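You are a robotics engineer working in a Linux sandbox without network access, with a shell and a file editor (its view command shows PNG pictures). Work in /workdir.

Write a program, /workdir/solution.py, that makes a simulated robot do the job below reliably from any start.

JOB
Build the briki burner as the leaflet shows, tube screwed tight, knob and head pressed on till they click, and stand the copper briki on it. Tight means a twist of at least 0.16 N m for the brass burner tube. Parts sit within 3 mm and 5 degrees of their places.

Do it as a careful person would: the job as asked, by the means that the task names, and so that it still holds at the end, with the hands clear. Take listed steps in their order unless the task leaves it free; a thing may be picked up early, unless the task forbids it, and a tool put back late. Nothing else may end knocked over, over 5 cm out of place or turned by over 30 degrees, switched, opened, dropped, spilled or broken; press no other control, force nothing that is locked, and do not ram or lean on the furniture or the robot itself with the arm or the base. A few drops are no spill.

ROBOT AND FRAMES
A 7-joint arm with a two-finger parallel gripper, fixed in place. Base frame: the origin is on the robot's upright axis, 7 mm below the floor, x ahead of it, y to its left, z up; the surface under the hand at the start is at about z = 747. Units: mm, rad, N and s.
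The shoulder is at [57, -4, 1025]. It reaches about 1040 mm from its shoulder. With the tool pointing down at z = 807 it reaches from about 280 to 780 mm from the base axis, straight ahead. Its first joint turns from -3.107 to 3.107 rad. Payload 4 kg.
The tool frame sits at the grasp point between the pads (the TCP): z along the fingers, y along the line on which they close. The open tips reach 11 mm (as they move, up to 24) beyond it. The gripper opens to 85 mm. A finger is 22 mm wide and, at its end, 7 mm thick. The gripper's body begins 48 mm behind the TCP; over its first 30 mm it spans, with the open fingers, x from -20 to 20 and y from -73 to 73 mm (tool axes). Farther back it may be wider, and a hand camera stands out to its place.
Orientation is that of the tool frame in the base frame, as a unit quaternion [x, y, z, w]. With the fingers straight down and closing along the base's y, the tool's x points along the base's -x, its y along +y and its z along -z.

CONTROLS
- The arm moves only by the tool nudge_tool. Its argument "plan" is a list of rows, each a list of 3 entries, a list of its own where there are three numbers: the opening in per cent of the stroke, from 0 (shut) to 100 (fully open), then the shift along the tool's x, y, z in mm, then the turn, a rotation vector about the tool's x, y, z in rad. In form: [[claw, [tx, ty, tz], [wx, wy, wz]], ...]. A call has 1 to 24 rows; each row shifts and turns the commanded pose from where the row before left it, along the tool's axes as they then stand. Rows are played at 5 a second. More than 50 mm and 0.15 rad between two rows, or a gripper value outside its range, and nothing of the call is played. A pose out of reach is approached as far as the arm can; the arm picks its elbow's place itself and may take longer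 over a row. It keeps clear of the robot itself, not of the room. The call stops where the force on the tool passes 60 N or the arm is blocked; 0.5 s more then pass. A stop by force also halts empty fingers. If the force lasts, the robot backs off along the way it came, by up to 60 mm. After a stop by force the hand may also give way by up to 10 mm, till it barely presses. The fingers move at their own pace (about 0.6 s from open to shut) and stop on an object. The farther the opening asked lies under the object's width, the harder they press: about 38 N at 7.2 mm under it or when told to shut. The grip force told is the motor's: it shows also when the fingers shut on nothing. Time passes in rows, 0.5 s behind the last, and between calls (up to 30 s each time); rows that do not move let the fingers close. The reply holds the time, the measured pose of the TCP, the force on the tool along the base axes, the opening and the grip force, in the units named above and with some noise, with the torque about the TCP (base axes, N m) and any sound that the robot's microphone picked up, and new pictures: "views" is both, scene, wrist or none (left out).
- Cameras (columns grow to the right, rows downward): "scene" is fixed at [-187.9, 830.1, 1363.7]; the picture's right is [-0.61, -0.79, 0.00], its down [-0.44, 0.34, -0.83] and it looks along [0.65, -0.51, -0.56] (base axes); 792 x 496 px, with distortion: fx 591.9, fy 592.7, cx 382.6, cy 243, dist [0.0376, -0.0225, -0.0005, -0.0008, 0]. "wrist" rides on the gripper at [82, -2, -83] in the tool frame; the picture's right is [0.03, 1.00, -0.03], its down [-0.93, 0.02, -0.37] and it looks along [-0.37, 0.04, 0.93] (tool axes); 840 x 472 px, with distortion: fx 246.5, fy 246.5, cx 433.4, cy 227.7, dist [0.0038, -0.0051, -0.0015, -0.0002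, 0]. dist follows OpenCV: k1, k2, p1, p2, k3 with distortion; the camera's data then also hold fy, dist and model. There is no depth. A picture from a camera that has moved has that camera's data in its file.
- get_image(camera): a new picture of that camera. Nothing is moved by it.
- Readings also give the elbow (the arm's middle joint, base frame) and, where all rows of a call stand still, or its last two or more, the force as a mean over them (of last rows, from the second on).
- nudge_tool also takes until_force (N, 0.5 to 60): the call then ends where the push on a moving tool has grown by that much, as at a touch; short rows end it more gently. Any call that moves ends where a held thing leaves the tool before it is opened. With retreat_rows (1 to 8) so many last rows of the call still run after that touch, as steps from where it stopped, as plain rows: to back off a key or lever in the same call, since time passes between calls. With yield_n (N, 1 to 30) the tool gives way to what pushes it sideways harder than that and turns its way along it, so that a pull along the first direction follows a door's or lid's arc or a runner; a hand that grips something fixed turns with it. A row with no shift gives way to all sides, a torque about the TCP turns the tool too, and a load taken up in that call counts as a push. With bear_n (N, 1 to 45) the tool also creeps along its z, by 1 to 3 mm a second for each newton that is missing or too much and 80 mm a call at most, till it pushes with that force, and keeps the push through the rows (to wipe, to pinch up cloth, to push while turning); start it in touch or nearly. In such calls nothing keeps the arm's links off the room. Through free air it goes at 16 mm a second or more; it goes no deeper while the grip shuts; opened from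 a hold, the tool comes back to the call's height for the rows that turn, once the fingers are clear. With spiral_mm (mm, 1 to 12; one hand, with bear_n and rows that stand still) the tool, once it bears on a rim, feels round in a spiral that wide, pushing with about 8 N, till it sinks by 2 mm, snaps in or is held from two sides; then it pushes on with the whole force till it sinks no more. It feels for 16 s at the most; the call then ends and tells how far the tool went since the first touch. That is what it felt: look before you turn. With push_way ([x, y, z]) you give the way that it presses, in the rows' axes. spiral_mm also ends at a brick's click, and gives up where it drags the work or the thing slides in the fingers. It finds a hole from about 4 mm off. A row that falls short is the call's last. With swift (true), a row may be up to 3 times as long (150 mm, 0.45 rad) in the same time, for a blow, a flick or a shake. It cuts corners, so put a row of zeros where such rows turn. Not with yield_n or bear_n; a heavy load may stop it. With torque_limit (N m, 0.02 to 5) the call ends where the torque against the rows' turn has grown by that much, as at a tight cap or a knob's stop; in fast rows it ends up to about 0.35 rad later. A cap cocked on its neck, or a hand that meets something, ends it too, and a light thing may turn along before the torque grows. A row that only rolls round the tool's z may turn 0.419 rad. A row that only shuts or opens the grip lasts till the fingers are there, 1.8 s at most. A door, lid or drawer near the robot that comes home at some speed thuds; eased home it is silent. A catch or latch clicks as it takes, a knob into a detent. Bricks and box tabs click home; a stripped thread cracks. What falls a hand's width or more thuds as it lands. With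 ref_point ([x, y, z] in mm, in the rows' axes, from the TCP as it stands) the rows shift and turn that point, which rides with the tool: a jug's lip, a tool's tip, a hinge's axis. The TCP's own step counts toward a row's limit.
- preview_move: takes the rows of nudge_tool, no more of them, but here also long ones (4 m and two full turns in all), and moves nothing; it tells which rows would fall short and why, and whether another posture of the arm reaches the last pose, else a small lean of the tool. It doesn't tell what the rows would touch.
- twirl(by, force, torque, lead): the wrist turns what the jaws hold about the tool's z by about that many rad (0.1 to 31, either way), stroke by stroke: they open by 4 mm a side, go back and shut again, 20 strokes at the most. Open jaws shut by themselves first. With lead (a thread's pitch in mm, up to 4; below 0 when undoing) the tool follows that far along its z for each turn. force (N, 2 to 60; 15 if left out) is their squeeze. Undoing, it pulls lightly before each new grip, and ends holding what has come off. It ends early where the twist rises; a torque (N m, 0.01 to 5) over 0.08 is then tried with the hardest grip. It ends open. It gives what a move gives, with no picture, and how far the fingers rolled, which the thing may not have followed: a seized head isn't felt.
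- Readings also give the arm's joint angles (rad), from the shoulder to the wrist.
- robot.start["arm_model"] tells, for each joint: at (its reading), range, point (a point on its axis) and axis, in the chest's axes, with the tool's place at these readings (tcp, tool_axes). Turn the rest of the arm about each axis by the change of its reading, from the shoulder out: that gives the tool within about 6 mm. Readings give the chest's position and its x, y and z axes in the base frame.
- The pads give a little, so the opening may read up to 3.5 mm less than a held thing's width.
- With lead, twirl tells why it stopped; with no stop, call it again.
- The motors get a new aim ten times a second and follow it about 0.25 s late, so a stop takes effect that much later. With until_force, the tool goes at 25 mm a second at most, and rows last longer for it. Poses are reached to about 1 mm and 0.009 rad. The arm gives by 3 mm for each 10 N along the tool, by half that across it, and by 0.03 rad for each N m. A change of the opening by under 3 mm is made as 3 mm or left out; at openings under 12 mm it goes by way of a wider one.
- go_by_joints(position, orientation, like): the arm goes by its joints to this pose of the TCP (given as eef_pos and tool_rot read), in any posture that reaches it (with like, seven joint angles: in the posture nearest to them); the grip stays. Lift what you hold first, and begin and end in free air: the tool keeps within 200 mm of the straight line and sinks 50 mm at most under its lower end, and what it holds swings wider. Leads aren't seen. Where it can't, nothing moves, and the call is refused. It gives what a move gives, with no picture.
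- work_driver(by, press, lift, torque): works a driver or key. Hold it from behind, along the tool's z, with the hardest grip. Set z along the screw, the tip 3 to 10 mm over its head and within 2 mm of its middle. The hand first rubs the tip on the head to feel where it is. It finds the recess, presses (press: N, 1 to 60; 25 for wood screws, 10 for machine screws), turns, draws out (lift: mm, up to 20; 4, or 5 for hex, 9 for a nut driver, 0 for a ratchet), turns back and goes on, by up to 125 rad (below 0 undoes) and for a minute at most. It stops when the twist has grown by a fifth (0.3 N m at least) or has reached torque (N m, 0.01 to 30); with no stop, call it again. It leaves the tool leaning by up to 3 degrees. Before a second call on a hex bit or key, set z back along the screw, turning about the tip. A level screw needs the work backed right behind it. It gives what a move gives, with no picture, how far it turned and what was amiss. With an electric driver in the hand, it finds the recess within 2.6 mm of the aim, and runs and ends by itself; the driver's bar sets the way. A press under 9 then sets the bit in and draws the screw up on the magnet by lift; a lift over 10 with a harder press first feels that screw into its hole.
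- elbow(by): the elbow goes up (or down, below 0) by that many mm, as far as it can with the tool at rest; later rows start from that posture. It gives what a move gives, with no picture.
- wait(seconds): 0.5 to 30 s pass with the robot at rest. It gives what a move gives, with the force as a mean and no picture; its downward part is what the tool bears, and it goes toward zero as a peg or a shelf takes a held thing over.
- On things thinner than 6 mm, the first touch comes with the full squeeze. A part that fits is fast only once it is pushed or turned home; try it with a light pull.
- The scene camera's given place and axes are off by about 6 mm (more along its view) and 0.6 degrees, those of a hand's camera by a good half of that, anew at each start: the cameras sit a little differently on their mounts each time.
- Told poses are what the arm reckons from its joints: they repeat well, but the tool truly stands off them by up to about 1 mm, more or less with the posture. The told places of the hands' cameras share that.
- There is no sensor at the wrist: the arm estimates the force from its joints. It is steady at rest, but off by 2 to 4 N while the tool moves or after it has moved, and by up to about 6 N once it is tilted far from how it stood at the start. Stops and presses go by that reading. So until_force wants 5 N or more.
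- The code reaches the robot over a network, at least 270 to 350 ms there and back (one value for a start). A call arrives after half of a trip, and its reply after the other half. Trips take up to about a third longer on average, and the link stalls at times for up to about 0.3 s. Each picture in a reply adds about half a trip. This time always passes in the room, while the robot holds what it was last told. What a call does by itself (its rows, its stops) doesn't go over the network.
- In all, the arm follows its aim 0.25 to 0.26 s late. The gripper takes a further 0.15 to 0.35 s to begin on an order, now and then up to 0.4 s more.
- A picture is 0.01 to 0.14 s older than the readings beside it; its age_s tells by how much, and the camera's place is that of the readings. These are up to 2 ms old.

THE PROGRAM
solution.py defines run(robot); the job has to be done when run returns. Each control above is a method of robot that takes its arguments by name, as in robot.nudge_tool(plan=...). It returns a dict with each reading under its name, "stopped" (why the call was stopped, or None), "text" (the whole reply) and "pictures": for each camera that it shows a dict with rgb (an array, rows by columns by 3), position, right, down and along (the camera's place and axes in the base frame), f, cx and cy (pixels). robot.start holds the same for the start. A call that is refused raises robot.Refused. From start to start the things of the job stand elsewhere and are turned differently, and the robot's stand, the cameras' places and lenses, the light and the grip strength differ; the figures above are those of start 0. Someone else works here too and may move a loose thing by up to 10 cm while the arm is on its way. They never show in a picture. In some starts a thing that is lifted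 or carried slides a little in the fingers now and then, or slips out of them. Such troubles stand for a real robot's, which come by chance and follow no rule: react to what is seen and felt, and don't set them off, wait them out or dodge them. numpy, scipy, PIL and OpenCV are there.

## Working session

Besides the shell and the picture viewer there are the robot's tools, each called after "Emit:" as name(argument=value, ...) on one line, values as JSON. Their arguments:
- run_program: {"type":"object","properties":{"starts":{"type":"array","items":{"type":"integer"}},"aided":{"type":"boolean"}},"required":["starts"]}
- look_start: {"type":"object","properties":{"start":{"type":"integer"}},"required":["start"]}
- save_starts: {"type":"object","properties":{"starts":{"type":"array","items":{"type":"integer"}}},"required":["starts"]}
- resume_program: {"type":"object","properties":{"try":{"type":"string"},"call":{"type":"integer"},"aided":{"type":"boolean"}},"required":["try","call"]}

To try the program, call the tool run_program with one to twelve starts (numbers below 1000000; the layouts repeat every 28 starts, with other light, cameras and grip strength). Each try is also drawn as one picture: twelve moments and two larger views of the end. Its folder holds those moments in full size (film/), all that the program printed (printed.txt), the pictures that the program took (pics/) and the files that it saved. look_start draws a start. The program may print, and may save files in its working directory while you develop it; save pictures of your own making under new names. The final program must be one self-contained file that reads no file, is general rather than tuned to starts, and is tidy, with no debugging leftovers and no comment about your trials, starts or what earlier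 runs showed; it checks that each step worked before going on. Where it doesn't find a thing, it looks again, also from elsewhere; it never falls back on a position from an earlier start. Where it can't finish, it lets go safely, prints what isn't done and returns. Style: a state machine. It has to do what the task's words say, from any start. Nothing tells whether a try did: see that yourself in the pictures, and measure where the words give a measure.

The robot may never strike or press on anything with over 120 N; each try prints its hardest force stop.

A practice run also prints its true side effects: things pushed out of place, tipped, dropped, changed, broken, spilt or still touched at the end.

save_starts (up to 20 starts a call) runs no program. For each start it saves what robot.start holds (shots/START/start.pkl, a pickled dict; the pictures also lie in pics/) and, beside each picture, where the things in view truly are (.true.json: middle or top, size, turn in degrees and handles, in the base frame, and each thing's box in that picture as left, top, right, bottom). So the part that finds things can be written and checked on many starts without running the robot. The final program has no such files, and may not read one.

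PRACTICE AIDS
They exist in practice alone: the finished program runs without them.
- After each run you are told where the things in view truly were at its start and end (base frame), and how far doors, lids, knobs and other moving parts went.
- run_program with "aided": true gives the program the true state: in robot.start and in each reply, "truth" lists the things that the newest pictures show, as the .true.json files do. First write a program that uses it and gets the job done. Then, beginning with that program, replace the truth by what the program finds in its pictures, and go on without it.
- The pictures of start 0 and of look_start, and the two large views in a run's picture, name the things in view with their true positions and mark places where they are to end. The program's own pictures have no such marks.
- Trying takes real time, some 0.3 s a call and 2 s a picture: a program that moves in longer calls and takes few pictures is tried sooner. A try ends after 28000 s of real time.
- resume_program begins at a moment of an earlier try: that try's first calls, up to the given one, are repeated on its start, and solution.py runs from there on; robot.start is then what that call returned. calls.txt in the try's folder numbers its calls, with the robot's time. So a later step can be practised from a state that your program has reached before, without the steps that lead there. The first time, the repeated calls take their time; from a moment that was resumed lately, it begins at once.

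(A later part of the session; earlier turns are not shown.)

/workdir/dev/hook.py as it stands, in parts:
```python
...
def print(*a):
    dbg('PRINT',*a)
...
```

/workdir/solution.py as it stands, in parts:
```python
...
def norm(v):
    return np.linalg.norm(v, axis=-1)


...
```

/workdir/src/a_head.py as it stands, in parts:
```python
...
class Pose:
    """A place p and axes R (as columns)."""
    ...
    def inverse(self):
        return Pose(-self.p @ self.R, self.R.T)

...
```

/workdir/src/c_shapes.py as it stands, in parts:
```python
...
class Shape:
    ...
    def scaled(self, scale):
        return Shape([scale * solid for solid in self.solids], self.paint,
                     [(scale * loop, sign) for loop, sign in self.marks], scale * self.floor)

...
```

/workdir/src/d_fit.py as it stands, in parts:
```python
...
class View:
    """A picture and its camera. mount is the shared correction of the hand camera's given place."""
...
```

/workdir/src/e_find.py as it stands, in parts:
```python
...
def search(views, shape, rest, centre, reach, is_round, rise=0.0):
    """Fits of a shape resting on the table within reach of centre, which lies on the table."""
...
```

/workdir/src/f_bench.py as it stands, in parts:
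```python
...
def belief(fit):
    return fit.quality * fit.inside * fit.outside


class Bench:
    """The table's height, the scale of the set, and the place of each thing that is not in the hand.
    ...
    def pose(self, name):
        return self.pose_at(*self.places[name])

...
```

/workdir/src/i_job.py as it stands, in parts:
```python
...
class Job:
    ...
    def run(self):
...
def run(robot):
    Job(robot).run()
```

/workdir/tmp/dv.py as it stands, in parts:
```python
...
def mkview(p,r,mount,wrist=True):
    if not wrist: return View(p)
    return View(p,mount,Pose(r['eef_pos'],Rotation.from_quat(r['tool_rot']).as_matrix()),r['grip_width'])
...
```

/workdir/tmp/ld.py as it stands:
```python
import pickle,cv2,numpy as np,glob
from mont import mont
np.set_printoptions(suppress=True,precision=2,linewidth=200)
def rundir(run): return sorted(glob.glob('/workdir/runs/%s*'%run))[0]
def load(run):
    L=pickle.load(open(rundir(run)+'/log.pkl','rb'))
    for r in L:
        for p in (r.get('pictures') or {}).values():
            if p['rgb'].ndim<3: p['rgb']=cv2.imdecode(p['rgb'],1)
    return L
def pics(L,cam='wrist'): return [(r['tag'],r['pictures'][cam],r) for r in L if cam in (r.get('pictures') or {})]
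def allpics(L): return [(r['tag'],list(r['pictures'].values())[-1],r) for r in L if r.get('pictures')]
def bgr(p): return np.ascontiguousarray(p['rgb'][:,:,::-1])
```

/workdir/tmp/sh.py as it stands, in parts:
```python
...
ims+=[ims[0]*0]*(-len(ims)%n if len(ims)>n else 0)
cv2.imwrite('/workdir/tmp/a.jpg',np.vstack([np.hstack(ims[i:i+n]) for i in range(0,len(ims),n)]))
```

```bash
cd /workdir && cp solution.py keep/solution036.py; ls runs/036_start100 runs/036_start100/film; cat runs/036_start109/printed.txt; cat > tmp/ver.py <<'E'
# rows: start, tank(x,y,z,yaw), z of knob at start, z of support at start, then end places
import numpy as np,sys
def hd(a): a=np.radians(a); return np.array([np.cos(a),np.sin(a)])
def check(st,tank,sh,sup,br,kn,tu,he):
    t=np.array(tank[:2]);s=(br[2]-tank[2])/160.5
    if sup: s=np.mean([np.linalg.norm(np.array(q[:2])-t) for q in sup])/43.15*.3+s*.7
    o='%d s%.2f'%(st,s)
    def f(n,p,xy,z,yaw=None):
        if p is None: return ' %s --'%n
        r=' %s %.1f/%+.1f'%(n,np.linalg.norm(np.array(p[:2])-t-s*xy),p[2]-tank[2]-s*(z-37.5))
        return r+('' if yaw is None else '/%+dd'%((p[3]-yaw+180)%360-180))
    y=tank[3];O=np.zeros(2)
    o+=f('knob',kn,50.5*hd(y-90),60.3)+f('tube',tu,O,92.7)+f('shield',sh,O,116.6)+f('head',he,O,121)
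    for q in sup:
        a=min((y-30,y+90,y-150),key=lambda a:abs((q[3]-a+180)%360-180));o+=f('sup',q,43.15*hd(a),95,a)
    print(o+f('briki',br,43.8*hd(y-30),198,y-30))
E
cd tmp && python3 - <<'E'
from ver import check
check(100,(532,347,770,-39),(532,348,844),[(557,379,825,52),(547,310,825,-69),(492,354,825,171)],(546,310,921,-70),(502,310,792),(532,347,823),(532,347,848))
check(101,(556,324,783,-55),(556,324,860),[(560,283,840,-85),(589,348,840,35),(519,341,840,155)],(560,282,939,-84),(516,295,806),None,None)
check(102,(483,467,775,141),(484,468,855),[(468,507,834,111),(456,434,834,-129)],(468,509,938,110),(516,507,799),(483,467,832),(483,467,860))
check(103,(420,444,776,-119),(421,444,849),[(386,424,830,-149),(420,483,830,91),(455,424,830,-30)],(386,422,925,-148),(379,467,798),(420,444,828),(420,444,854))
check(104,(561,450,772,-72),(560,451,851),[(552,409,830,-102),(530,478,830,138)],(551,407,933,-101),(512,434,795),(561,450,828),(561,450,856))
check(105,(542,403,771,61),(542,404,851),[(543,360,830,-89),(579,426,830,31),(504,424,829,151)],(579,426,934,30),(587,379,795),(542,403,828),(542,403,855))
check(106,(459,175,780,-155),(459,175,859),[(417,178,838,175),(477,137,838,-65),(483,210,838,55)],(416,180,941,174),(437,221,803),(459,175,836),(459,175,864))
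check(107,(555,347,780,60),(555,347,860),[(518,368,839,150),(555,304,839,-90),(592,369,839,30)],(593,370,944,30),(600,321,804),(555,347,837),(555,347,865))
check(108,(552,370,775,40),(553,370,851),[(593,376,831,10),(539,331,831,-110),(526,401,831,130)],(593,378,931,10),(584,332,798),(552,370,829),(552,370,856))
check(109,(523,474,781,83),(523,475,854),[(546,506,835,53),(484,479,835,173),(538,439,835,-67)],(547,508,930,54),None,(523,474,833),(523,474,859))
check(110,(382,321,783,-168),(382,321,860),[(390,280,840,-79),(342,334,840,162),(413,348,840,42)],(342,334,940,161),(371,369,806),(382,321,838),(382,321,865))
check(111,(423,436,775,-34),(422,436,846),[(440,402,827,-64),(385,438,827,177),(444,467,827,56)],(440,401,919,-62),(397,398,796),(423,436,825),(423,436,850))
E
```

```text
runs/036_start100:
calls.txt
film
film.png
pics
printed.txt
solution.py

runs/036_start100/film:
00_0s.png
01_27s.png
02_104s.png
03_135s.png
04_169s.png
05_213s.png
06_298s.png
07_379s.png
08_557s.png
09_687s.png
10_946s.png
11_1101s.png
tube: it slipped out of the fingers
The burner is built and the briki stands on it.
100 s0.94 knob 0.2/+0.6 tube 0.0/+1.2 shield 1.0/-0.3 head 0.0/-0.4 sup 0.7/+1.0/+1d sup 1.0/+1.0/+0d sup 0.7/+1.0/+0d briki 1.6/+0.2/-1d
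101 s0.96 knob 1.1/+1.0 tube -- shield 0.0/+0.7 head -- sup 0.6/+1.5/+0d sup 1.1/+1.5/+0d sup 0.9/+1.5/+0d briki 0.3/+1.2/+1d
102 s1.01 knob 1.1/+1.0 tube 0.0/+1.4 shield 1.4/+0.3 head 0.0/+0.9 sup 0.8/+1.1/+0d sup 0.9/+1.1/+0d briki 1.1/+1.3/-1d
103 s0.93 knob 0.4/+0.9 tube 0.0/+0.9 shield 1.0/-0.2 head 0.0/+0.8 sup 0.6/+0.8/+0d sup 1.1/+0.8/+0d sup 0.7/+0.8/-1d briki 1.3/+0.5/+1d
104 s0.99 knob 1.4/+0.4 tube 0.0/+1.2 shield 1.4/+0.4 head 0.0/+1.1 sup 0.9/+0.9/+0d sup 1.1/+0.9/+0d briki 1.1/+1.6/+1d
105 s1.01 knob 0.8/+0.9 tube 0.0/+1.1 shield 1.0/-0.1 head 0.0/-0.5 sup 0.7/+0.8/+0d sup 0.7/+0.8/+0d sup 0.3/-0.2/+0d briki 1.0/+0.5/-1d
106 s1.00 knob 0.9/+0.3 tube 0.0/+1.0 shield 0.0/+0.3 head 0.0/+0.9 sup 1.1/+0.8/+0d sup 0.9/+0.8/+0d sup 0.7/+0.8/+0d briki 1.3/+1.2/-1d
107 s1.01 knob 0.8/+0.9 tube 0.0/+1.1 shield 0.0/-0.1 head 0.0/+0.4 sup 1.2/+0.7/+0d sup 0.7/+0.7/+0d sup 0.9/+0.7/+0d briki 0.9/+1.4/+0d
108 s0.97 knob 0.9/+1.0 tube 0.0/+0.7 shield 1.0/-0.4 head 0.0/+0.4 sup 1.2/+0.5/+0d sup 1.3/+0.5/+0d sup 1.2/+0.5/+0d briki 0.9/+1.0/+0d
109 s0.92 knob -- tube 0.0/+1.2 shield 1.0/+0.2 head 0.0/+1.1 sup 0.9/+1.1/+0d sup 0.5/+1.1/+0d sup 1.6/+1.1/+0d briki 1.8/+1.3/+1d
110 s0.97 knob 0.8/+0.8 tube 0.0/+1.2 shield 0.0/-0.1 head 0.0/+0.6 sup 0.8/+1.0/-1d sup 0.0/+1.0/+0d sup 1.2/+1.0/+0d briki 0.6/+0.6/-1d
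111 s0.89 knob 1.1/+0.7 tube 0.0/+0.8 shield 1.0/+0.5 head 0.0/+0.6 sup 0.6/+0.8/+0d sup 0.8/+0.8/+1d sup 1.0/+0.8/+0d briki 0.1/+1.0/+2d
```

View /workdir/runs/036_start100/film.png

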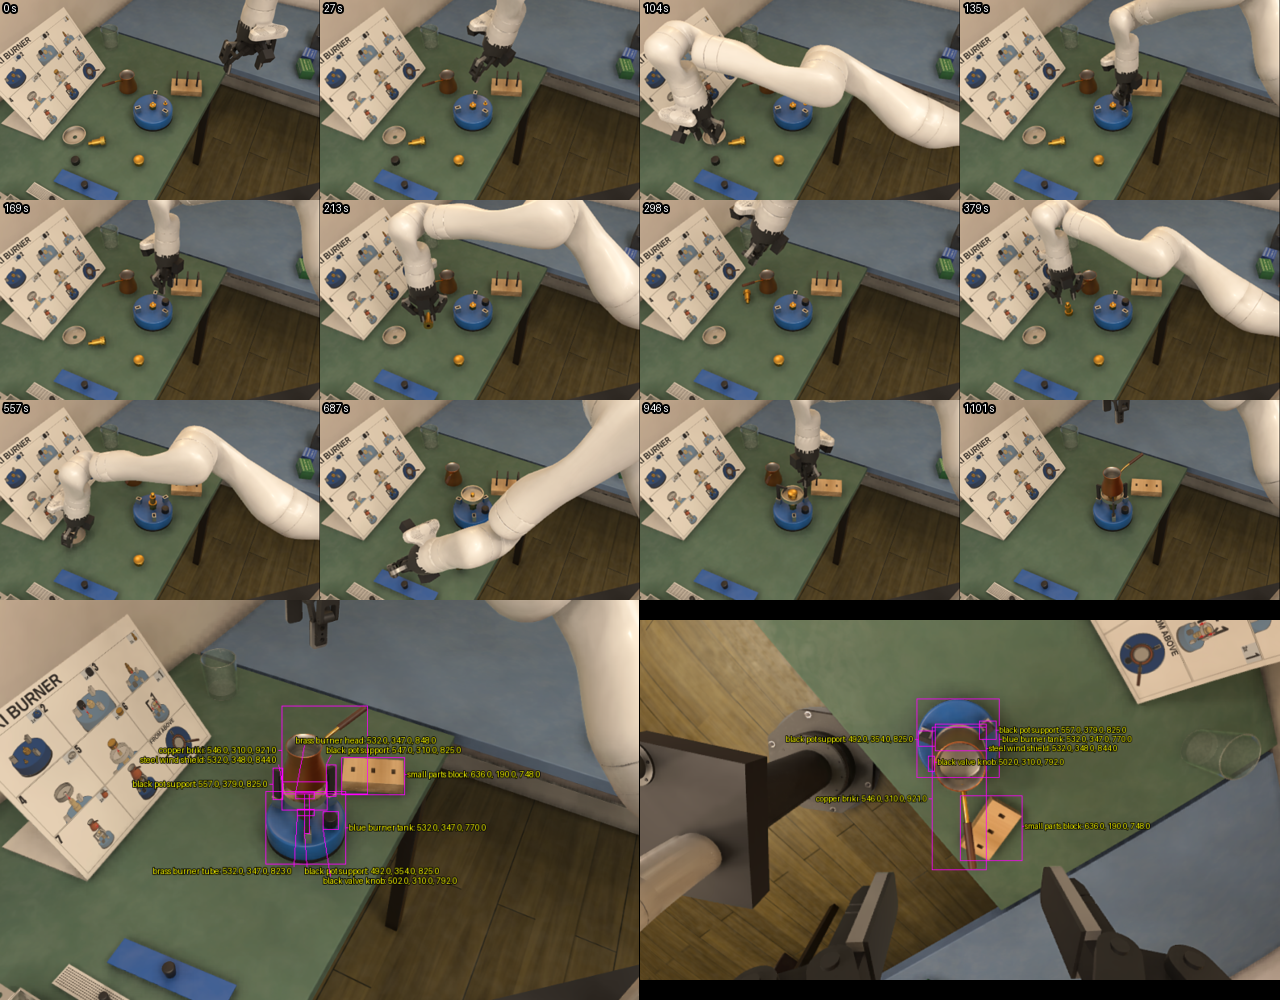

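```bash
cd /workdir && for s in 101 102 104 109 107 108; do echo $s $(ls runs/036_start$s/pics | grep png | wc -l) $(ls runs/036_start$s/pics | grep png | tail -3); done; cat > tmp/last.py <<'E'
import sys,glob,cv2,numpy as np
# last.py run start,start k1,k2..
rows=[]
for s in sys.argv[2].split(','):
    P=sorted(glob.glob('/workdir/runs/%s_start%s/pics/*wrist.png'%(sys.argv[1],s)));r=[]
    for k in sys.argv[3].split(','):
        im=cv2.resize(cv2.imread(P[int(k)]),(630,354),interpolation=cv2.INTER_AREA);cv2.putText(im,s+' '+P[int(k)].split('/')[-1][:3],(5,20),0,.7,(0,255,255),2);r.append(im)
    rows+=r
while len(rows)%3: rows.append(rows[0]*0)
cv2.imwrite('/workdir/tmp/a.jpg',np.vstack([np.hstack(rows[i:i+3]) for i in range(0,len(rows),3)]))
E
python3 tmp/last.py 036 101,102,104,109 -7,-2,-1
```

```text
101 60 278_wrist.png 280_wrist.png 283_wrist.png
102 57 284_wrist.png 287_wrist.png 289_wrist.png
104 76 361_wrist.png 363_wrist.png 365_wrist.png
109 60 300_wrist.png 302_wrist.png 305_wrist.png
107 73 343_wrist.png 345_wrist.png 347_wrist.png
108 64 301_wrist.png 304_wrist.png 306_wrist.png
```

View /workdir/tmp/a.jpg

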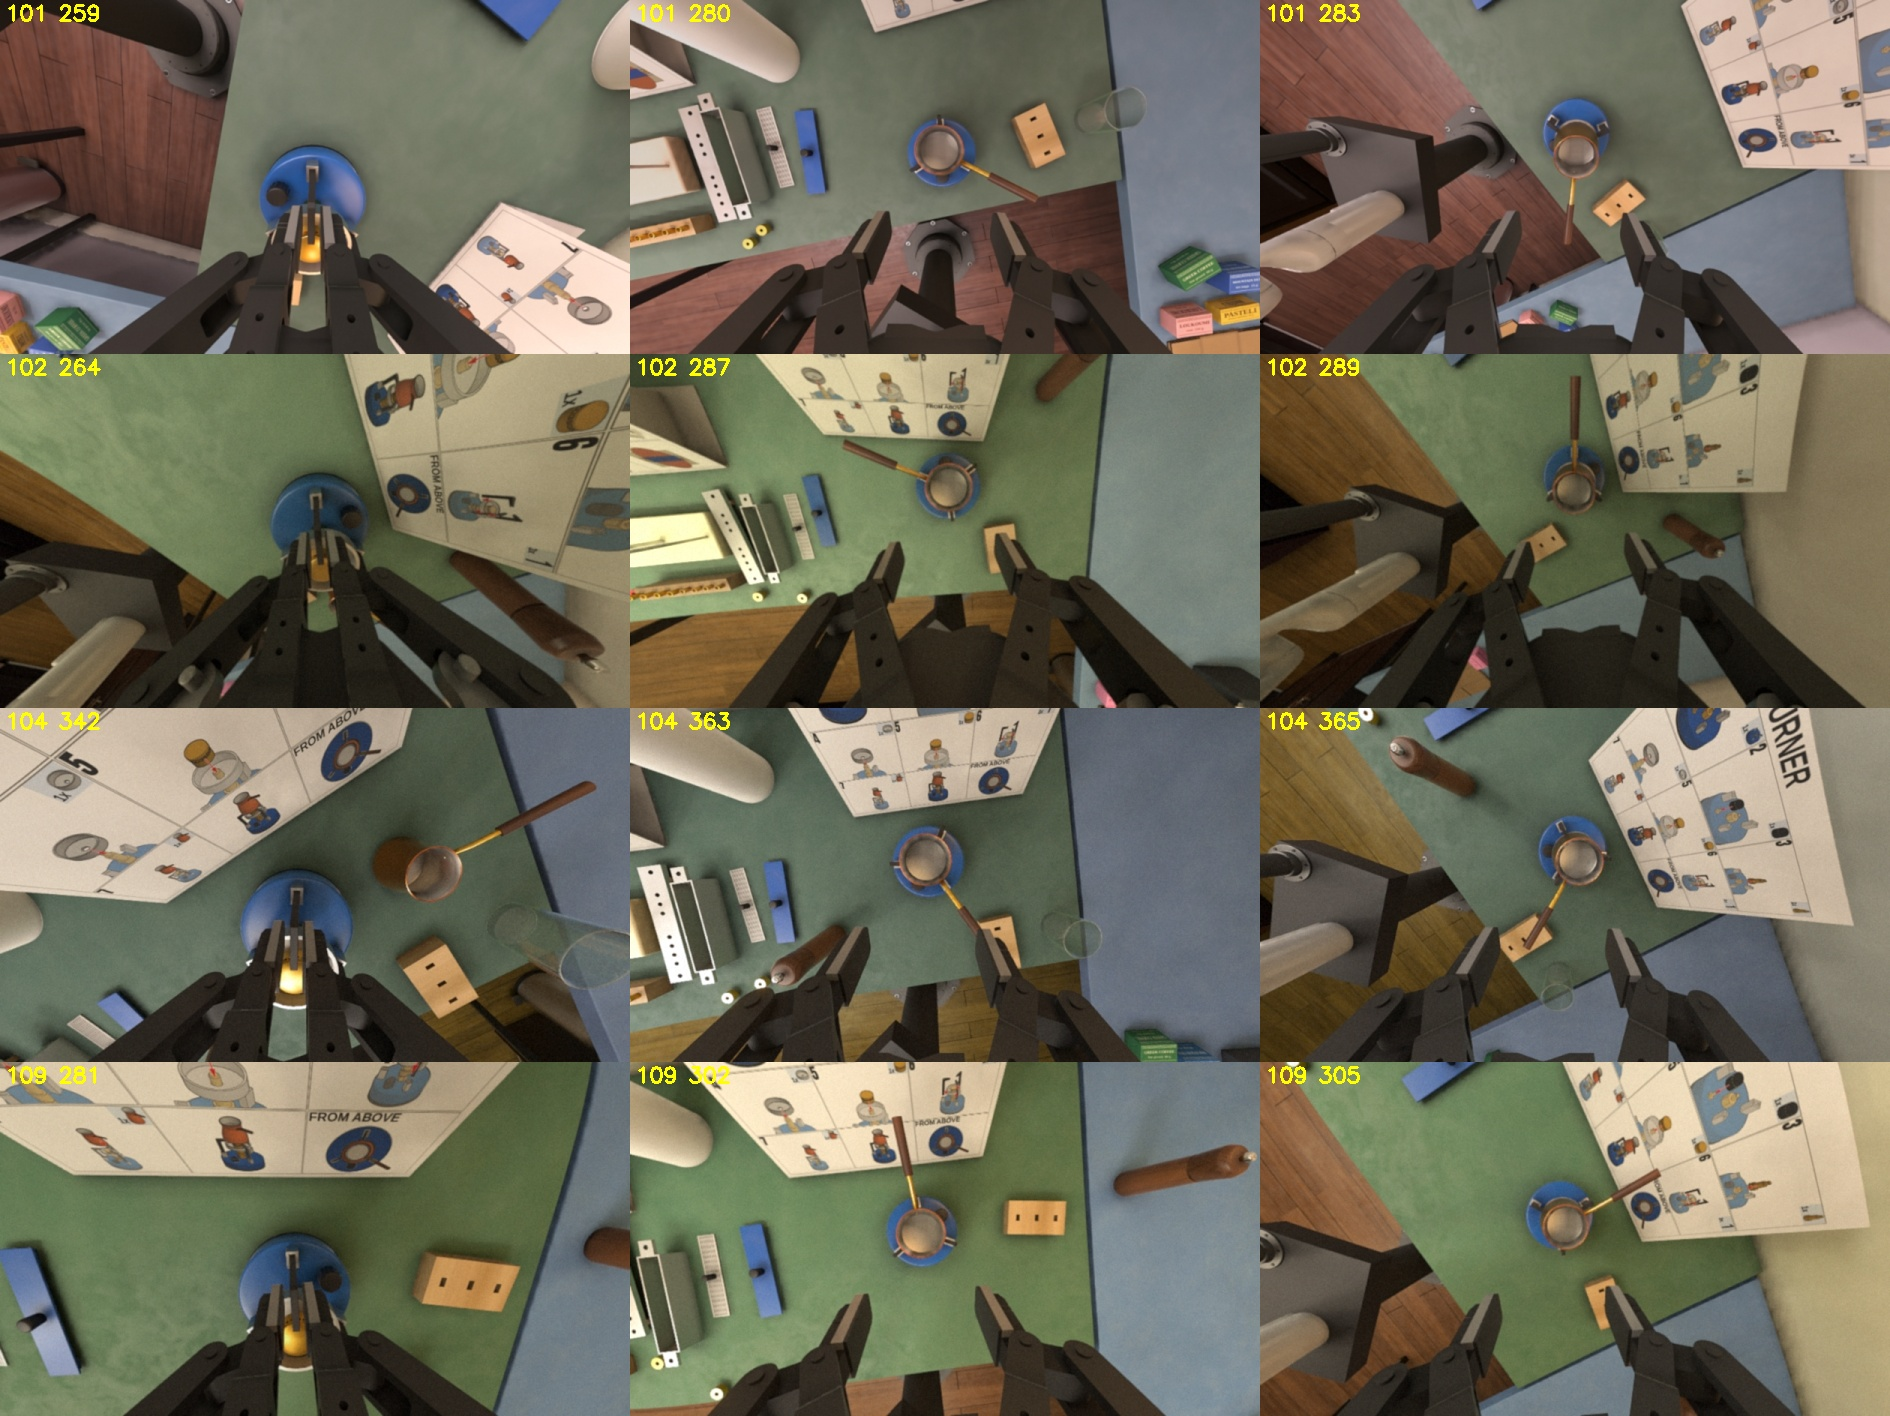

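```bash
cd /workdir && python3 tmp/last.py 036 107 0,1,2,3,4,5; ls runs/036_start107/pics | head -16; cat runs/036_start107/pics/$(ls runs/036_start107/pics | grep json | sed -n 3p) | head -50; cat tmp/rp.py
```

```text
000_scene.json
000_scene.png
000_wrist.json
000_wrist.png
004_wrist.json
004_wrist.png
006_wrist.json
006_wrist.png
009_wrist.json
009_wrist.png
011_wrist.json
011_wrist.png
014_wrist.json
014_wrist.png
016_wrist.json
016_wrist.png
{"position": [470.6, 322.6, 1186.4], "right": [0.6406, -0.7675, -0.0228], "down": [-0.7515, -0.6327, 0.1868], "along": [-0.1578, -0.1024, -0.9821], "f": 270.1, "cx": 394.8, "cy": 238.2, "fy": 270.5, "dist": [0.0277, -0.0104, 0.0, 0.0003, 0], "model": "radial", "age_s": 0.021}from dv import *
class End(Exception): pass
class Fake:
    class Refused(Exception): pass
    def __init__(s,L): s.L=L;s.start=L[0];s.i=0
    def __getattr__(s,name):
        def g(**k):
            s.i+=1
            if s.i>=len(s.L) or s.L[s.i]['name']!=name: raise End((s.i,name))
            return s.L[s.i]
        return g
def setup(run,L=None):
    """Job after take_stock, made from the logged survey, calibration views and table touch"""
    L=L or load(run);job=Job(Fake(L));b=job.bench;P=pics(L)
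    n=next((k for k,p in enumerate(P) if k and 'survey' not in p[0] and 'measure' not in p[0]),len(P))
    V=lambda k:mkview(P[k][1],P[k][2],b.mount)
    if run.startswith('008'): n=len(P);sv=list(range(1,7))
    else: sv=[k for k in range(n) if 'survey' in P[k][0]][-6:]
    job.overview=[V(k) for k in sv];cv=itertools.cycle([V(k) for k in range(sv[-1]+1,n)])
    tt=[r for r in L if 'feel<touch_table' in r['tag'] or 'feel<measure' in r['tag']]
    tz=tt[-1]['eef_pos'][2]-tip_reach(0) if tt else truth(L)['tank'][0]['foot_top_z'][0]-.4
    job.hand.look_at=lambda *a:next(cv);job.hand.touch_table=lambda:tz
    job.measure();job.take_stock();del job.hand.look_at
    return job,L,P,V
def cmap(job,extra=()):
    b=job.bench;c=b.clutter;im=cv2.applyColorMap(np.clip(c.heights*.85,0,255).astype(np.uint8),cv2.COLORMAP_JET);im[c.heights==0]=0;im[(c.heights==0)&c.table]=(0,60,0)
    im=cv2.resize(im,None,fx=3,fy=3,interpolation=0);px=lambda p:((p-c.cells[0,0])[...,1::-1]/5*3+1).astype(np.int32)
    for s in b.solids(b.places): cv2.polylines(im,[cv2.convexHull(px(s))],True,(255,255,255))
    for p in extra: cv2.circle(im,tuple(px(p).tolist()),4,(255,0,255),-1)
    return np.ascontiguousarray(im[::-1,::-1])[100:800,100:800]
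```

View /workdir/tmp/a.jpg

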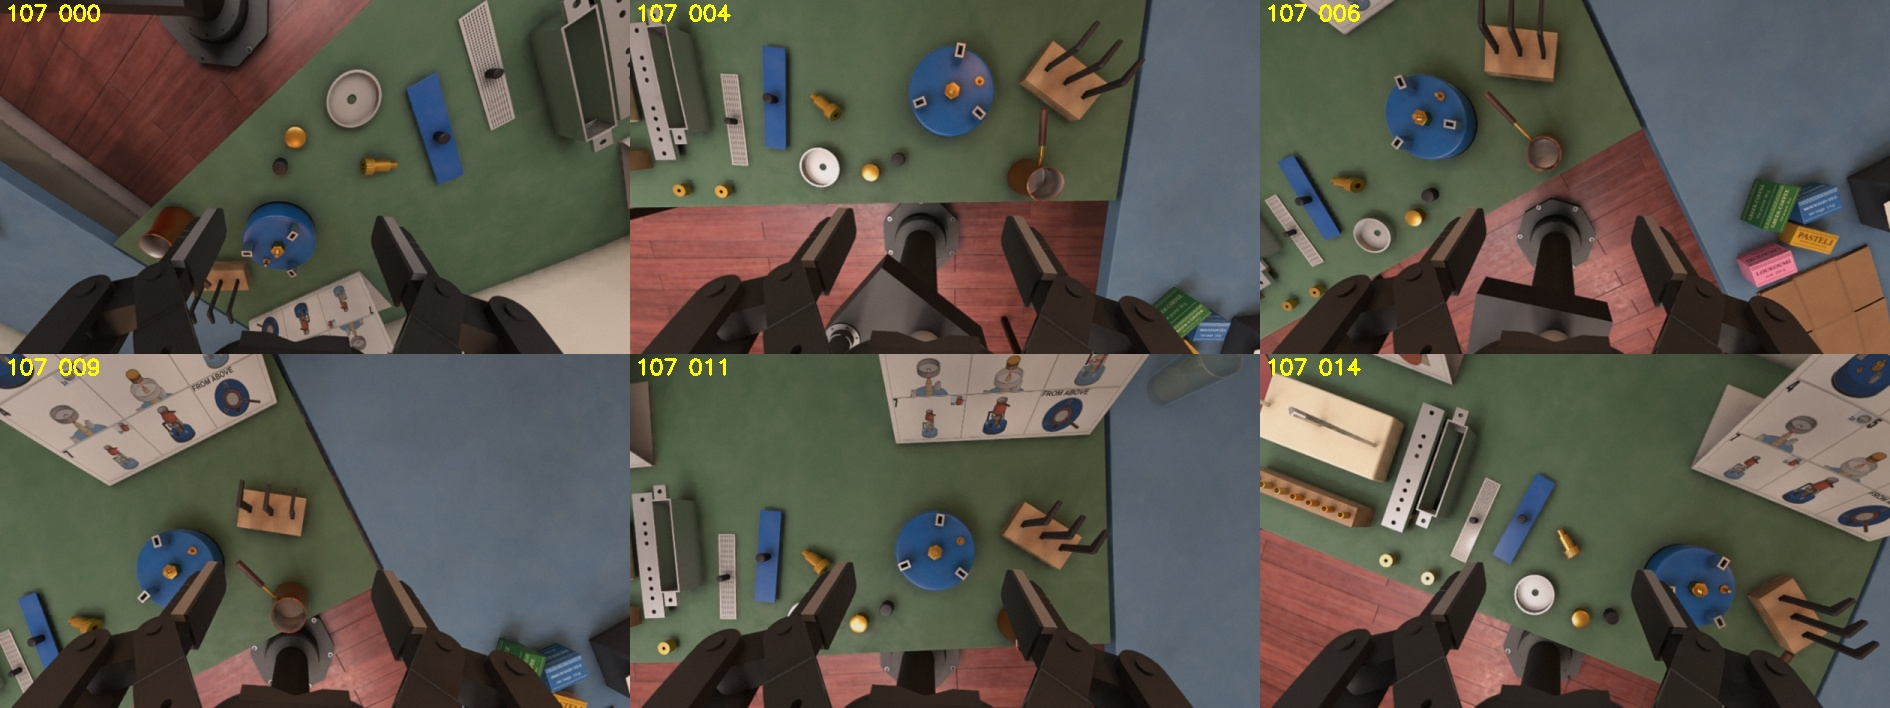

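Emit:
save_starts(starts=[100,101,102,103,104,105,106,107,108,109,110,111])

```text
shots/100: start.pkl, pics/000_scene.true.json, pics/000_wrist.true.json
shots/101: start.pkl, pics/000_scene.true.json, pics/000_wrist.true.json
shots/102: start.pkl, pics/000_scene.true.json, pics/000_wrist.true.json
shots/103: start.pkl, pics/000_scene.true.json, pics/000_wrist.true.json
shots/104: start.pkl, pics/000_scene.true.json, pics/000_wrist.true.json
shots/105: start.pkl, pics/000_scene.true.json, pics/000_wrist.true.json
shots/106: start.pkl, pics/000_scene.true.json, pics/000_wrist.true.json
shots/107: start.pkl, pics/000_scene.true.json, pics/000_wrist.true.json
shots/108: start.pkl, pics/000_scene.true.json, pics/000_wrist.true.json
shots/109: start.pkl, pics/000_scene.true.json, pics/000_wrist.true.json
shots/110: start.pkl, pics/000_scene.true.json, pics/000_wrist.true.json
shots/111: start.pkl, pics/000_scene.true.json, pics/000_wrist.true.json
```

```bash
cd /workdir && cat tmp/dv.py; cat tmp/t9.py
```

```text
from ld import *
import glob as _g,json,time
for f in sorted(_g.glob('/workdir/src/*.py')): exec(compile(open(f).read(),f,'exec'))
QUIET=[0]
def dbg(*a,**k):
    if a and not QUIET[0]: print(*a)
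def mkview(p,r,mount,wrist=True):
    if not wrist: return View(p)
    return View(p,mount,Pose(r['eef_pos'],Rotation.from_quat(r['tool_rot']).as_matrix()),r['grip_width'])
def canvas(v,g=.75): return np.ascontiguousarray((255*(np.clip(v.image,0,255)/255)**g).astype(np.uint8)[:,:,::-1])
def draw(v,items,zoom=None,size=400,screens=()):
    """items: (shape,pose)"""
    E=[Edges(v,s,p,screens) for s,p in items];im=canvas(v)
    px=np.vstack([e.pixels for e in E])
    if len(px)==0: return cv2.resize(im,(size,size))
    c=(px.max(0)+px.min(0))/2;z=zoom or size/(np.ptp(px,axis=0).max()+24)
    M=np.array([[z,0,size/2-z*c[0]],[0,z,size/2-z*c[1]]]);im=cv2.warpAffine(im,M,(size,size),flags=cv2.INTER_CUBIC)
    for u in px: cv2.circle(im,tuple(np.rint((M[:,:2]@u+M[:,2])*8).astype(int).tolist()),8,(255,0,255),-1,cv2.LINE_AA,3)
    return im
def truth(L):
    T={}
    for r in L:
        for t in r.get('truth',[]) or []:
            l=T.setdefault(t['name'].split()[-1],[])
            if all(np.linalg.norm(np.subtract(t['centre'],o['centre']))>5 for o in l): l.append(t)
    return T
def true_poses(T,tz=None):
    s=T['tank'][0]['size'][0]/150;tz=tz or T['tank'][0]['foot_top_z'][0];out=[]
    for k in ('tank','knob','head','shield','tube','block','briki','support'):
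        for t in T.get(k,[]):
            y=np.radians(t['yaw']);R=about_z(y-(np.pi/2 if k=='tank' else 0))@about_y({'tube':np.radians(98.3),'support':SLOT_LEAN}.get(k,0))
            c=np.vstack(SHAPES[k].solids)*s;c=(c.max(0)+c.min(0))/2;p=np.array(t['centre'])-R@c
            if k not in('tube','support'): p[2]=tz
            out.append((k,Pose(p,R)))
    return out,s
# offline check of survey perception:  python3 t9.py 008 020 ...
from rp import *
import sys,os
from multiprocessing import Pool
def one(run):
    import dv
    out=[];log=[];dv.dbg=lambda *a,**k:log.append(a)
    try: job,L,P,V=setup(run)
    except Setback as e: return run+' SETBACK %s'%e,None
    b=job.bench;T=truth(L[:16]);tp=true_poses(T,b.table)[0] if T else []
    s=run+' s%.2f cal%s'%(b.scale,[a[1] for a in log if a[0]=='calib'])
    for a in log:
        if a[0]=='spot':
            e=[norm((p.p-b.pose(a[1]).p)[:2]) for k,p in tp if k==a[1]] if a[1] in b.places else [99]
            f=a[2];r=[x for x in f[1:] if norm(np.subtract(x[0],f[0][0]))>5 or x[1]!=f[0][1]]
            s+=' %s %s%s e%.1f'%(a[1][:2],'%.2f'%f[0][2] if f else 'MISSING','/%.2f'%r[0][2] if r else '',min(e,default=-1))
    sl=np.array([a[1] for a in log if a[0]=='slots'])
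    if len(sl): s+=' sl %.2f'%sl.min()
    return s,cv2.resize(cmap(job),(300,300),interpolation=cv2.INTER_AREA)
runs=[os.path.basename(d) for a in sys.argv[1:] for d in sorted(glob.glob('/workdir/runs/%s*'%a))]
ims=[]
with Pool(2) as p:
    for s,im in p.imap(one,runs):
        print(s,flush=True)
        if im is not None: cv2.putText(im,s.split()[0],(4,14),0,.45,(255,255,255));ims.append(im)
mont(ims,'a.jpg',5)
```

```bash
cd /workdir/tmp && cat > un.py <<'E'
# views from an unaided run's pics folder
from dv import *
import pickle
def views_of(run,mount,n=None,opening=85):
    st=pickle.load(open('/workdir/shots/%s/start.pkl'%run.split('start')[1],'rb'))
    cam=lambda p:Pose(p['position'],np.column_stack([p[k] for k in ('right','down','along')]))
    t=cam(st['pictures']['wrist']).inverse()@Pose(st['eef_pos'],Rotation.from_quat(st['tool_rot']).as_matrix());V=[]
    for f in sorted(glob.glob('/workdir/runs/%s/pics/*wrist.png'%run))[1:][:n]:
        p=json.load(open(f[:-3]+'json'))|{'rgb':cv2.imread(f)[:,:,::-1]};V.append(View(p,mount,cam(p)@t,opening))
    return V
def survey_of(run,mount):
    if glob.glob('/workdir/runs/%s/log.pkl'%run):
        P=pics(load(run));return [mkview(P[k][1],P[k][2],mount) for k in range(1,7)]
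    return views_of(run,mount,6)
E
cat > t30.py <<'E'
from un import *
import os,sys
from multiprocessing import Pool
def one(run):
    b=Bench();V=survey_of(run,b.mount)
    F=sorted(search(V,b.shapes['drum'],Pose(),b.centre,520,True,20),key=lambda f:-belief(f))
    return run+''.join(' | %s q%.2f i%.2f o%.2f b%.2f'%(f.pose.p.round(),f.quality,f.inside,f.outside,belief(f)) for f in F[:2])+' n%d maxio others %.2f'%(len(F),max([0]+[f.inside*f.outside for f in F[1:]]))
runs=[os.path.basename(d) for a in sys.argv[1:] for d in sorted(glob.glob('/workdir/runs/%s*'%a))]
with Pool(2) as p:
    for s in p.imap(one,runs): print(s,flush=True)
E
time python3 t30.py 036 034 030 026 008
```

```text
036_start100 | [530. 346. 729.] q0.61 i0.91 o0.94 b0.52 | [300. 565. 706.] q0.11 i0.33 o0.77 b0.03 n3 maxio others 0.26
036_start101 | [558. 325. 748.] q0.77 i0.90 o0.98 b0.68 | [431. 572. 736.] q0.09 i0.34 o0.74 b0.02 n2 maxio others 0.25
036_start102 | [487. 470. 749.] q0.52 i0.78 o0.76 b0.30 | [259. 654. 733.] q0.18 i0.29 o0.75 b0.04 n2 maxio others 0.22
036_start103 | [421. 445. 740.] q0.68 i0.87 o0.86 b0.51 | [347. 728. 726.] q0.12 i0.37 o0.57 b0.02 n3 maxio others 0.21
036_start104 | [562. 450. 752.] q0.48 i0.82 o0.88 b0.35 | [305. 607. 758.] q0.24 i0.26 o0.61 b0.04 n2 maxio others 0.16
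036_start105 | [535. 403. 746.] q0.41 i0.81 o0.79 b0.26 | [376. 607. 727.] q0.16 i0.27 o0.56 b0.02 n2 maxio others 0.15
036_start106 | [458. 172. 759.] q0.70 i0.78 o0.73 b0.40 | [337. 514. 737.] q0.12 i0.36 o0.78 b0.03 n2 maxio others 0.28
036_start107 | [555. 357. 738.] q0.28 i0.82 o0.36 b0.08 | [323. 584. 752.] q0.10 i0.32 o0.69 b0.02 n2 maxio others 0.22
036_start108 | [555. 372. 744.] q0.91 i0.84 o0.95 b0.73 | [322. 522. 731.] q0.13 i0.33 o0.68 b0.03 n2 maxio others 0.23
036_start109 | [522. 477. 740.] q0.80 i0.85 o0.82 b0.55 | [226. 639. 722.] q0.14 i0.33 o0.84 b0.04 n2 maxio others 0.28
036_start110 | [378. 327. 751.] q0.72 i0.87 o0.90 b0.56 | [242. 596. 728.] q0.21 i0.33 o0.50 b0.03 n3 maxio others 0.16
036_start111 | [428. 439. 731.] q0.47 i0.64 o0.93 b0.28 | [235. 652. 753.] q0.12 i0.29 o0.72 b0.02 n2 maxio others 0.21
034_start85 | [500. 357. 714.] q0.29 i0.68 o0.96 b0.19 | [397. 616. 758.] q0.14 i0.28 o0.64 b0.03 n2 maxio others 0.18
034_start86 | [579. 359. 725.] q0.53 i0.88 o0.76 b0.36 | [417. 561. 738.] q0.12 i0.34 o0.64 b0.03 n5 maxio others 0.21
034_start87 | [397. 258. 745.] q0.89 i0.85 o0.60 b0.45 | [351. 574. 763.] q0.08 i0.30 o0.76 b0.02 n2 maxio others 0.23
034_start88 | [466. 479. 735.] q0.51 i0.70 o0.94 b0.33 | [278. 592. 761.] q0.17 i0.28 o0.62 b0.03 n2 maxio others 0.17
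034_start89 | [540. 345. 728.] q0.89 i0.88 o0.88 b0.69 | [331. 543. 695.] q0.19 i0.35 o0.72 b0.05 n2 maxio others 0.25
034_start90 | [611. 332. 726.] q0.82 i0.80 o0.88 b0.58 | [363. 576. 751.] q0.15 i0.31 o0.66 b0.03 n2 maxio others 0.20
034_start91 | [437. 230. 732.] q0.84 i0.87 o0.89 b0.65 | [333. 532. 749.] q0.17 i0.30 o0.69 b0.03 n2 maxio others 0.21
034_start92 | [422. 521. 732.] q0.55 i0.84 o0.94 b0.44 | [321. 595. 736.] q0.12 i0.39 o0.52 b0.02 n2 maxio others 0.20
034_start93 | [473. 189. 738.] q0.47 i0.63 o0.97 b0.28 | [362. 574. 727.] q0.09 i0.30 o0.85 b0.02 n3 maxio others 0.26
034_start94 | [489. 410. 727.] q0.47 i0.65 o0.91 b0.28 | [310. 670. 740.] q0.13 i0.34 o0.59 b0.03 n2 maxio others 0.20
034_start95 | [645. 296. 733.] q0.82 i0.87 o0.95 b0.67 | [401. 495. 742.] q0.11 i0.34 o0.74 b0.03 n2 maxio others 0.25
034_start96 | [562. 321. 728.] q0.60 i0.89 o0.84 b0.45 | [402. 584. 740.] q0.13 i0.32 o0.70 b0.03 n4 maxio others 0.22
030_start59 | [399. 258. 751.] q0.88 i0.85 o0.68 b0.51 | [335. 616. 719.] q0.26 i0.35 o0.71 b0.06 n3 maxio others 0.25
030_start60 | [464. 480. 729.] q0.54 i0.65 o0.96 b0.33 | [252. 619. 732.] q0.17 i0.29 o0.71 b0.03 n2 maxio others 0.20
030_start64 | [425. 520. 724.] q0.61 i0.80 o0.97 b0.48 | [325. 596. 732.] q0.14 i0.38 o0.58 b0.03 n3 maxio others 0.22
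030_start69 | [466. 261. 727.] q0.84 i0.86 o0.92 b0.66 | [408. 641. 689.] q0.23 i0.30 o0.73 b0.05 n3 maxio others 0.22
030_start76 | [562. 455. 747.] q0.45 i0.79 o0.57 b0.20 | [313. 619. 751.] q0.11 i0.30 o0.71 b0.02 n2 maxio others 0.21
030_start77 | [539. 406. 749.] q0.51 i0.81 o0.84 b0.35 | [378. 609. 731.] q0.17 i0.27 o0.57 b0.03 n2 maxio others 0.15
030_start78 | [453. 179. 753.] q0.55 i0.81 o0.73 b0.33 | [330. 531. 721.] q0.14 i0.33 o0.74 b0.03 n3 maxio others 0.24
030_start79 | [551. 352. 766.] q0.41 i0.83 o0.74 b0.25 | [347. 621. 722.] q0.15 i0.31 o0.76 b0.03 n2 maxio others 0.24
030_start80 | [553. 371. 742.] q0.84 i0.87 o0.92 b0.68 | [312. 517. 744.] q0.13 i0.33 o0.64 b0.03 n2 maxio others 0.21
030_start81 | [519. 475. 743.] q0.68 i0.82 o0.93 b0.52 | [276. 635. 721.] q0.13 i0.28 o0.66 b0.02 n2 maxio others 0.18
030_start82 | [379. 321. 747.] q0.68 i0.87 o0.97 b0.58 | [275. 624. 722.] q0.20 i0.31 o0.50 b0.03 n4 maxio others 0.15
030_start83 | [423. 438. 732.] q0.54 i0.64 o0.98 b0.34 | [237. 658. 754.] q0.13 i0.29 o0.75 b0.03 n2 maxio others 0.22
026_start63 | [445. 229. 733.] q0.88 i0.86 o0.94 b0.71 | [364. 559. 741.] q0.16 i0.31 o0.71 b0.03 n2 maxio others 0.22
026_start64 | [425. 520. 724.] q0.61 i0.81 o0.97 b0.48 | [323. 592. 733.] q0.14 i0.39 o0.54 b0.03 n3 maxio others 0.21
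026_start65 | [470. 184. 738.] q0.45 i0.64 o0.87 b0.25 | [346. 492. 751.] q0.08 i0.32 o0.76 b0.02 n3 maxio others 0.24
026_start66 | [496. 414. 719.] q0.58 i0.73 o0.89 b0.38 | [309. 671. 738.] q0.15 i0.34 o0.60 b0.03 n2 maxio others 0.20
026_start67 | [644. 294. 731.] q0.77 i0.87 o0.97 b0.65 | [393. 469. 757.] q0.08 i0.27 o0.74 b0.02 n2 maxio others 0.20
026_start68 | [563. 319. 726.] q0.65 i0.86 o0.97 b0.54 | [364. 550. 729.] q0.11 i0.34 o0.69 b0.03 n2 maxio others 0.23
026_start69 | [466. 261. 727.] q0.86 i0.86 o0.93 b0.68 | [407. 645. 686.] q0.24 i0.34 o0.74 b0.06 n3 maxio others 0.25
026_start70 | [402. 375. 726.] q0.47 i0.73 o0.89 b0.31 | [230. 620. 709.] q0.19 i0.32 o0.79 b0.05 n3 maxio others 0.26
026_start71 | [518. 443. 742.] q0.92 i0.80 o0.94 b0.69 | [379. 671. 708.] q0.28 i0.30 o0.47 b0.04 n2 maxio others 0.14
026_start72 | [531. 348. 726.] q0.73 i0.88 o0.94 b0.60 | [320. 599. 728.] q0.17 i0.29 o0.64 b0.03 n3 maxio others 0.19
026_start73 | [557. 327. 747.] q0.76 i0.90 o0.93 b0.64 | [386. 559. 744.] q0.12 i0.33 o0.70 b0.03 n2 maxio others 0.23
026_start74 | [484. 469. 744.] q0.55 i0.84 o0.69 b0.32 | [257. 637. 746.] q0.15 i0.29 o0.74 b0.03 n2 maxio others 0.22
008_start20 | [561. 451. 742.] q0.57 i0.81 o0.90 b0.42 | [306. 602. 762.] q0.22 i0.23 o0.62 b0.03 n2 maxio others 0.14
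008_start21 | [542. 403. 753.] q0.42 i0.84 o0.77 b0.27 | [382. 611. 730.] q0.14 i0.28 o0.58 b0.02 n3 maxio others 0.17
008_start24 | [552. 371. 741.] q0.91 i0.88 o0.84 b0.67 | [257. 513. 707.] q0.24 i0.32 o0.68 b0.05 n2 maxio others 0.22
008_start27 | [426. 439. 724.] q0.49 i0.66 o0.96 b0.31 | [199. 711. 703.] q0.27 i0.36 o0.73 b0.07 n2 maxio others 0.27
008_start29 | [494. 356. 714.] q0.33 i0.69 o0.91 b0.21 | [397. 615. 755.] q0.10 i0.28 o0.69 b0.02 n2 maxio others 0.19
008_start30 | [577. 354. 736.] q0.55 i0.82 o0.86 b0.39 | [361. 544. 734.] q0.17 i0.35 o0.50 b0.03 n4 maxio others 0.17
008_start35 | [441. 233. 735.] q0.84 i0.89 o0.86 b0.64 | [354. 564. 750.] q0.13 i0.30 o0.67 b0.03 n2 maxio others 0.20
008_start37 | [467. 187. 738.] q0.48 i0.54 o0.97 b0.25 | [363. 559. 717.] q0.16 i0.31 o0.88 b0.04 n3 maxio others 0.27
008_start39 | [644. 296. 730.] q0.82 i0.90 o0.94 b0.69 | [391. 458. 762.] q0.11 i0.28 o0.77 b0.02 n2 maxio others 0.22
008_start43 | [518. 443. 730.] q0.90 i0.85 o0.79 b0.61 | [395. 605. 750.] q0.15 i0.30 o0.54 b0.02 n2 maxio others 0.16
008_start45 | [557. 323. 754.] q0.91 i0.89 o0.98 b0.80 | [426. 570. 747.] q0.12 i0.31 o0.74 b0.03 n2 maxio others 0.23
008_start47 | [419. 448. 735.] q0.83 i0.86 o0.92 b0.65 | [344. 734. 714.] q0.13 i0.37 o0.59 b0.03 n3 maxio others 0.22
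real	0m24.993s
user	0m46.305s
sys	0m1.788s
```

```bash
cd /workdir/tmp && cat > t30.py <<'E'
from un import *
import os,sys
from multiprocessing import Pool
def one(run):
    b=Bench();V=survey_of(run,b.mount)
    F=sorted([f for k in (.93,1,1.07) for f in search(V,b.shapes['drum'].scaled(k),Pose(),b.centre,520,True,20)],key=lambda f:-belief(f))
    return run[4:]+' %.2f/%.2f'%(belief(F[0]),max([0]+[belief(f) for f in F if norm((f.pose.p-F[0].pose.p)[:2])>40]))
runs=[os.path.basename(d) for a in sys.argv[1:] for d in sorted(glob.glob('/workdir/runs/%s*'%a))]
with Pool(2) as p: print('; '.join(p.map(one,runs)))
E
time python3 t30.py 036 034 030 026 008; grep -n "spot_drum" ../src/*.py; cd ..; grep -c . runs/036_start109/calls.txt; python3 tmp/last.py 036 108 -14,-13,-12,-11,-10,-9,-8,-7,-6,-5,-4,-3
```

```text
start100 0.52/0.03; start101 0.68/0.04; start102 0.61/0.04; start103 0.51/0.03; start104 0.64/0.04; start105 0.55/0.02; start106 0.40/0.03; start107 0.57/0.02; start108 0.73/0.04; start109 0.55/0.04; start110 0.56/0.04; start111 0.60/0.03; start85 0.76/0.03; start86 0.37/0.03; start87 0.45/0.03; start88 0.60/0.03; start89 0.69/0.05; start90 0.58/0.03; start91 0.65/0.04; start92 0.63/0.03; start93 0.70/0.02; start94 0.54/0.05; start95 0.67/0.03; start96 0.45/0.04; start59 0.51/0.06; start60 0.62/0.03; start64 0.66/0.03; start69 0.66/0.05; start76 0.58/0.03; start77 0.60/0.03; start78 0.33/0.03; start79 0.56/0.03; start80 0.68/0.03; start81 0.52/0.02; start82 0.58/0.03; start83 0.54/0.03; start63 0.71/0.03; start64 0.68/0.03; start65 0.54/0.04; start66 0.63/0.03; start67 0.65/0.02; start68 0.54/0.04; start69 0.68/0.06; start70 0.76/0.05; start71 0.69/0.04; start72 0.60/0.03; start73 0.64/0.04; start74 0.63/0.04; start20 0.64/0.04; start21 0.60/0.02; start24 0.67/0.05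; start27 0.71/0.07; start29 0.73/0.03; start30 0.58/0.04; start35 0.64/0.03; start37 0.60/0.04; start39 0.69/0.04; start43 0.61/0.04; start45 0.80/0.03; start47 0.65/0.03
../src/f_bench.py:191:    def spot_drum(self, views, centre, reach, rise):
../src/f_bench.py:199:        found = self.spot_drum(views, centre, reach, 0)
../src/i_job.py:179:        tank = bench.spot_drum(self.overview, bench.centre, 520, 20)
266
real	0m47.426s
user	1m31.530s
sys	0m1.467s
```

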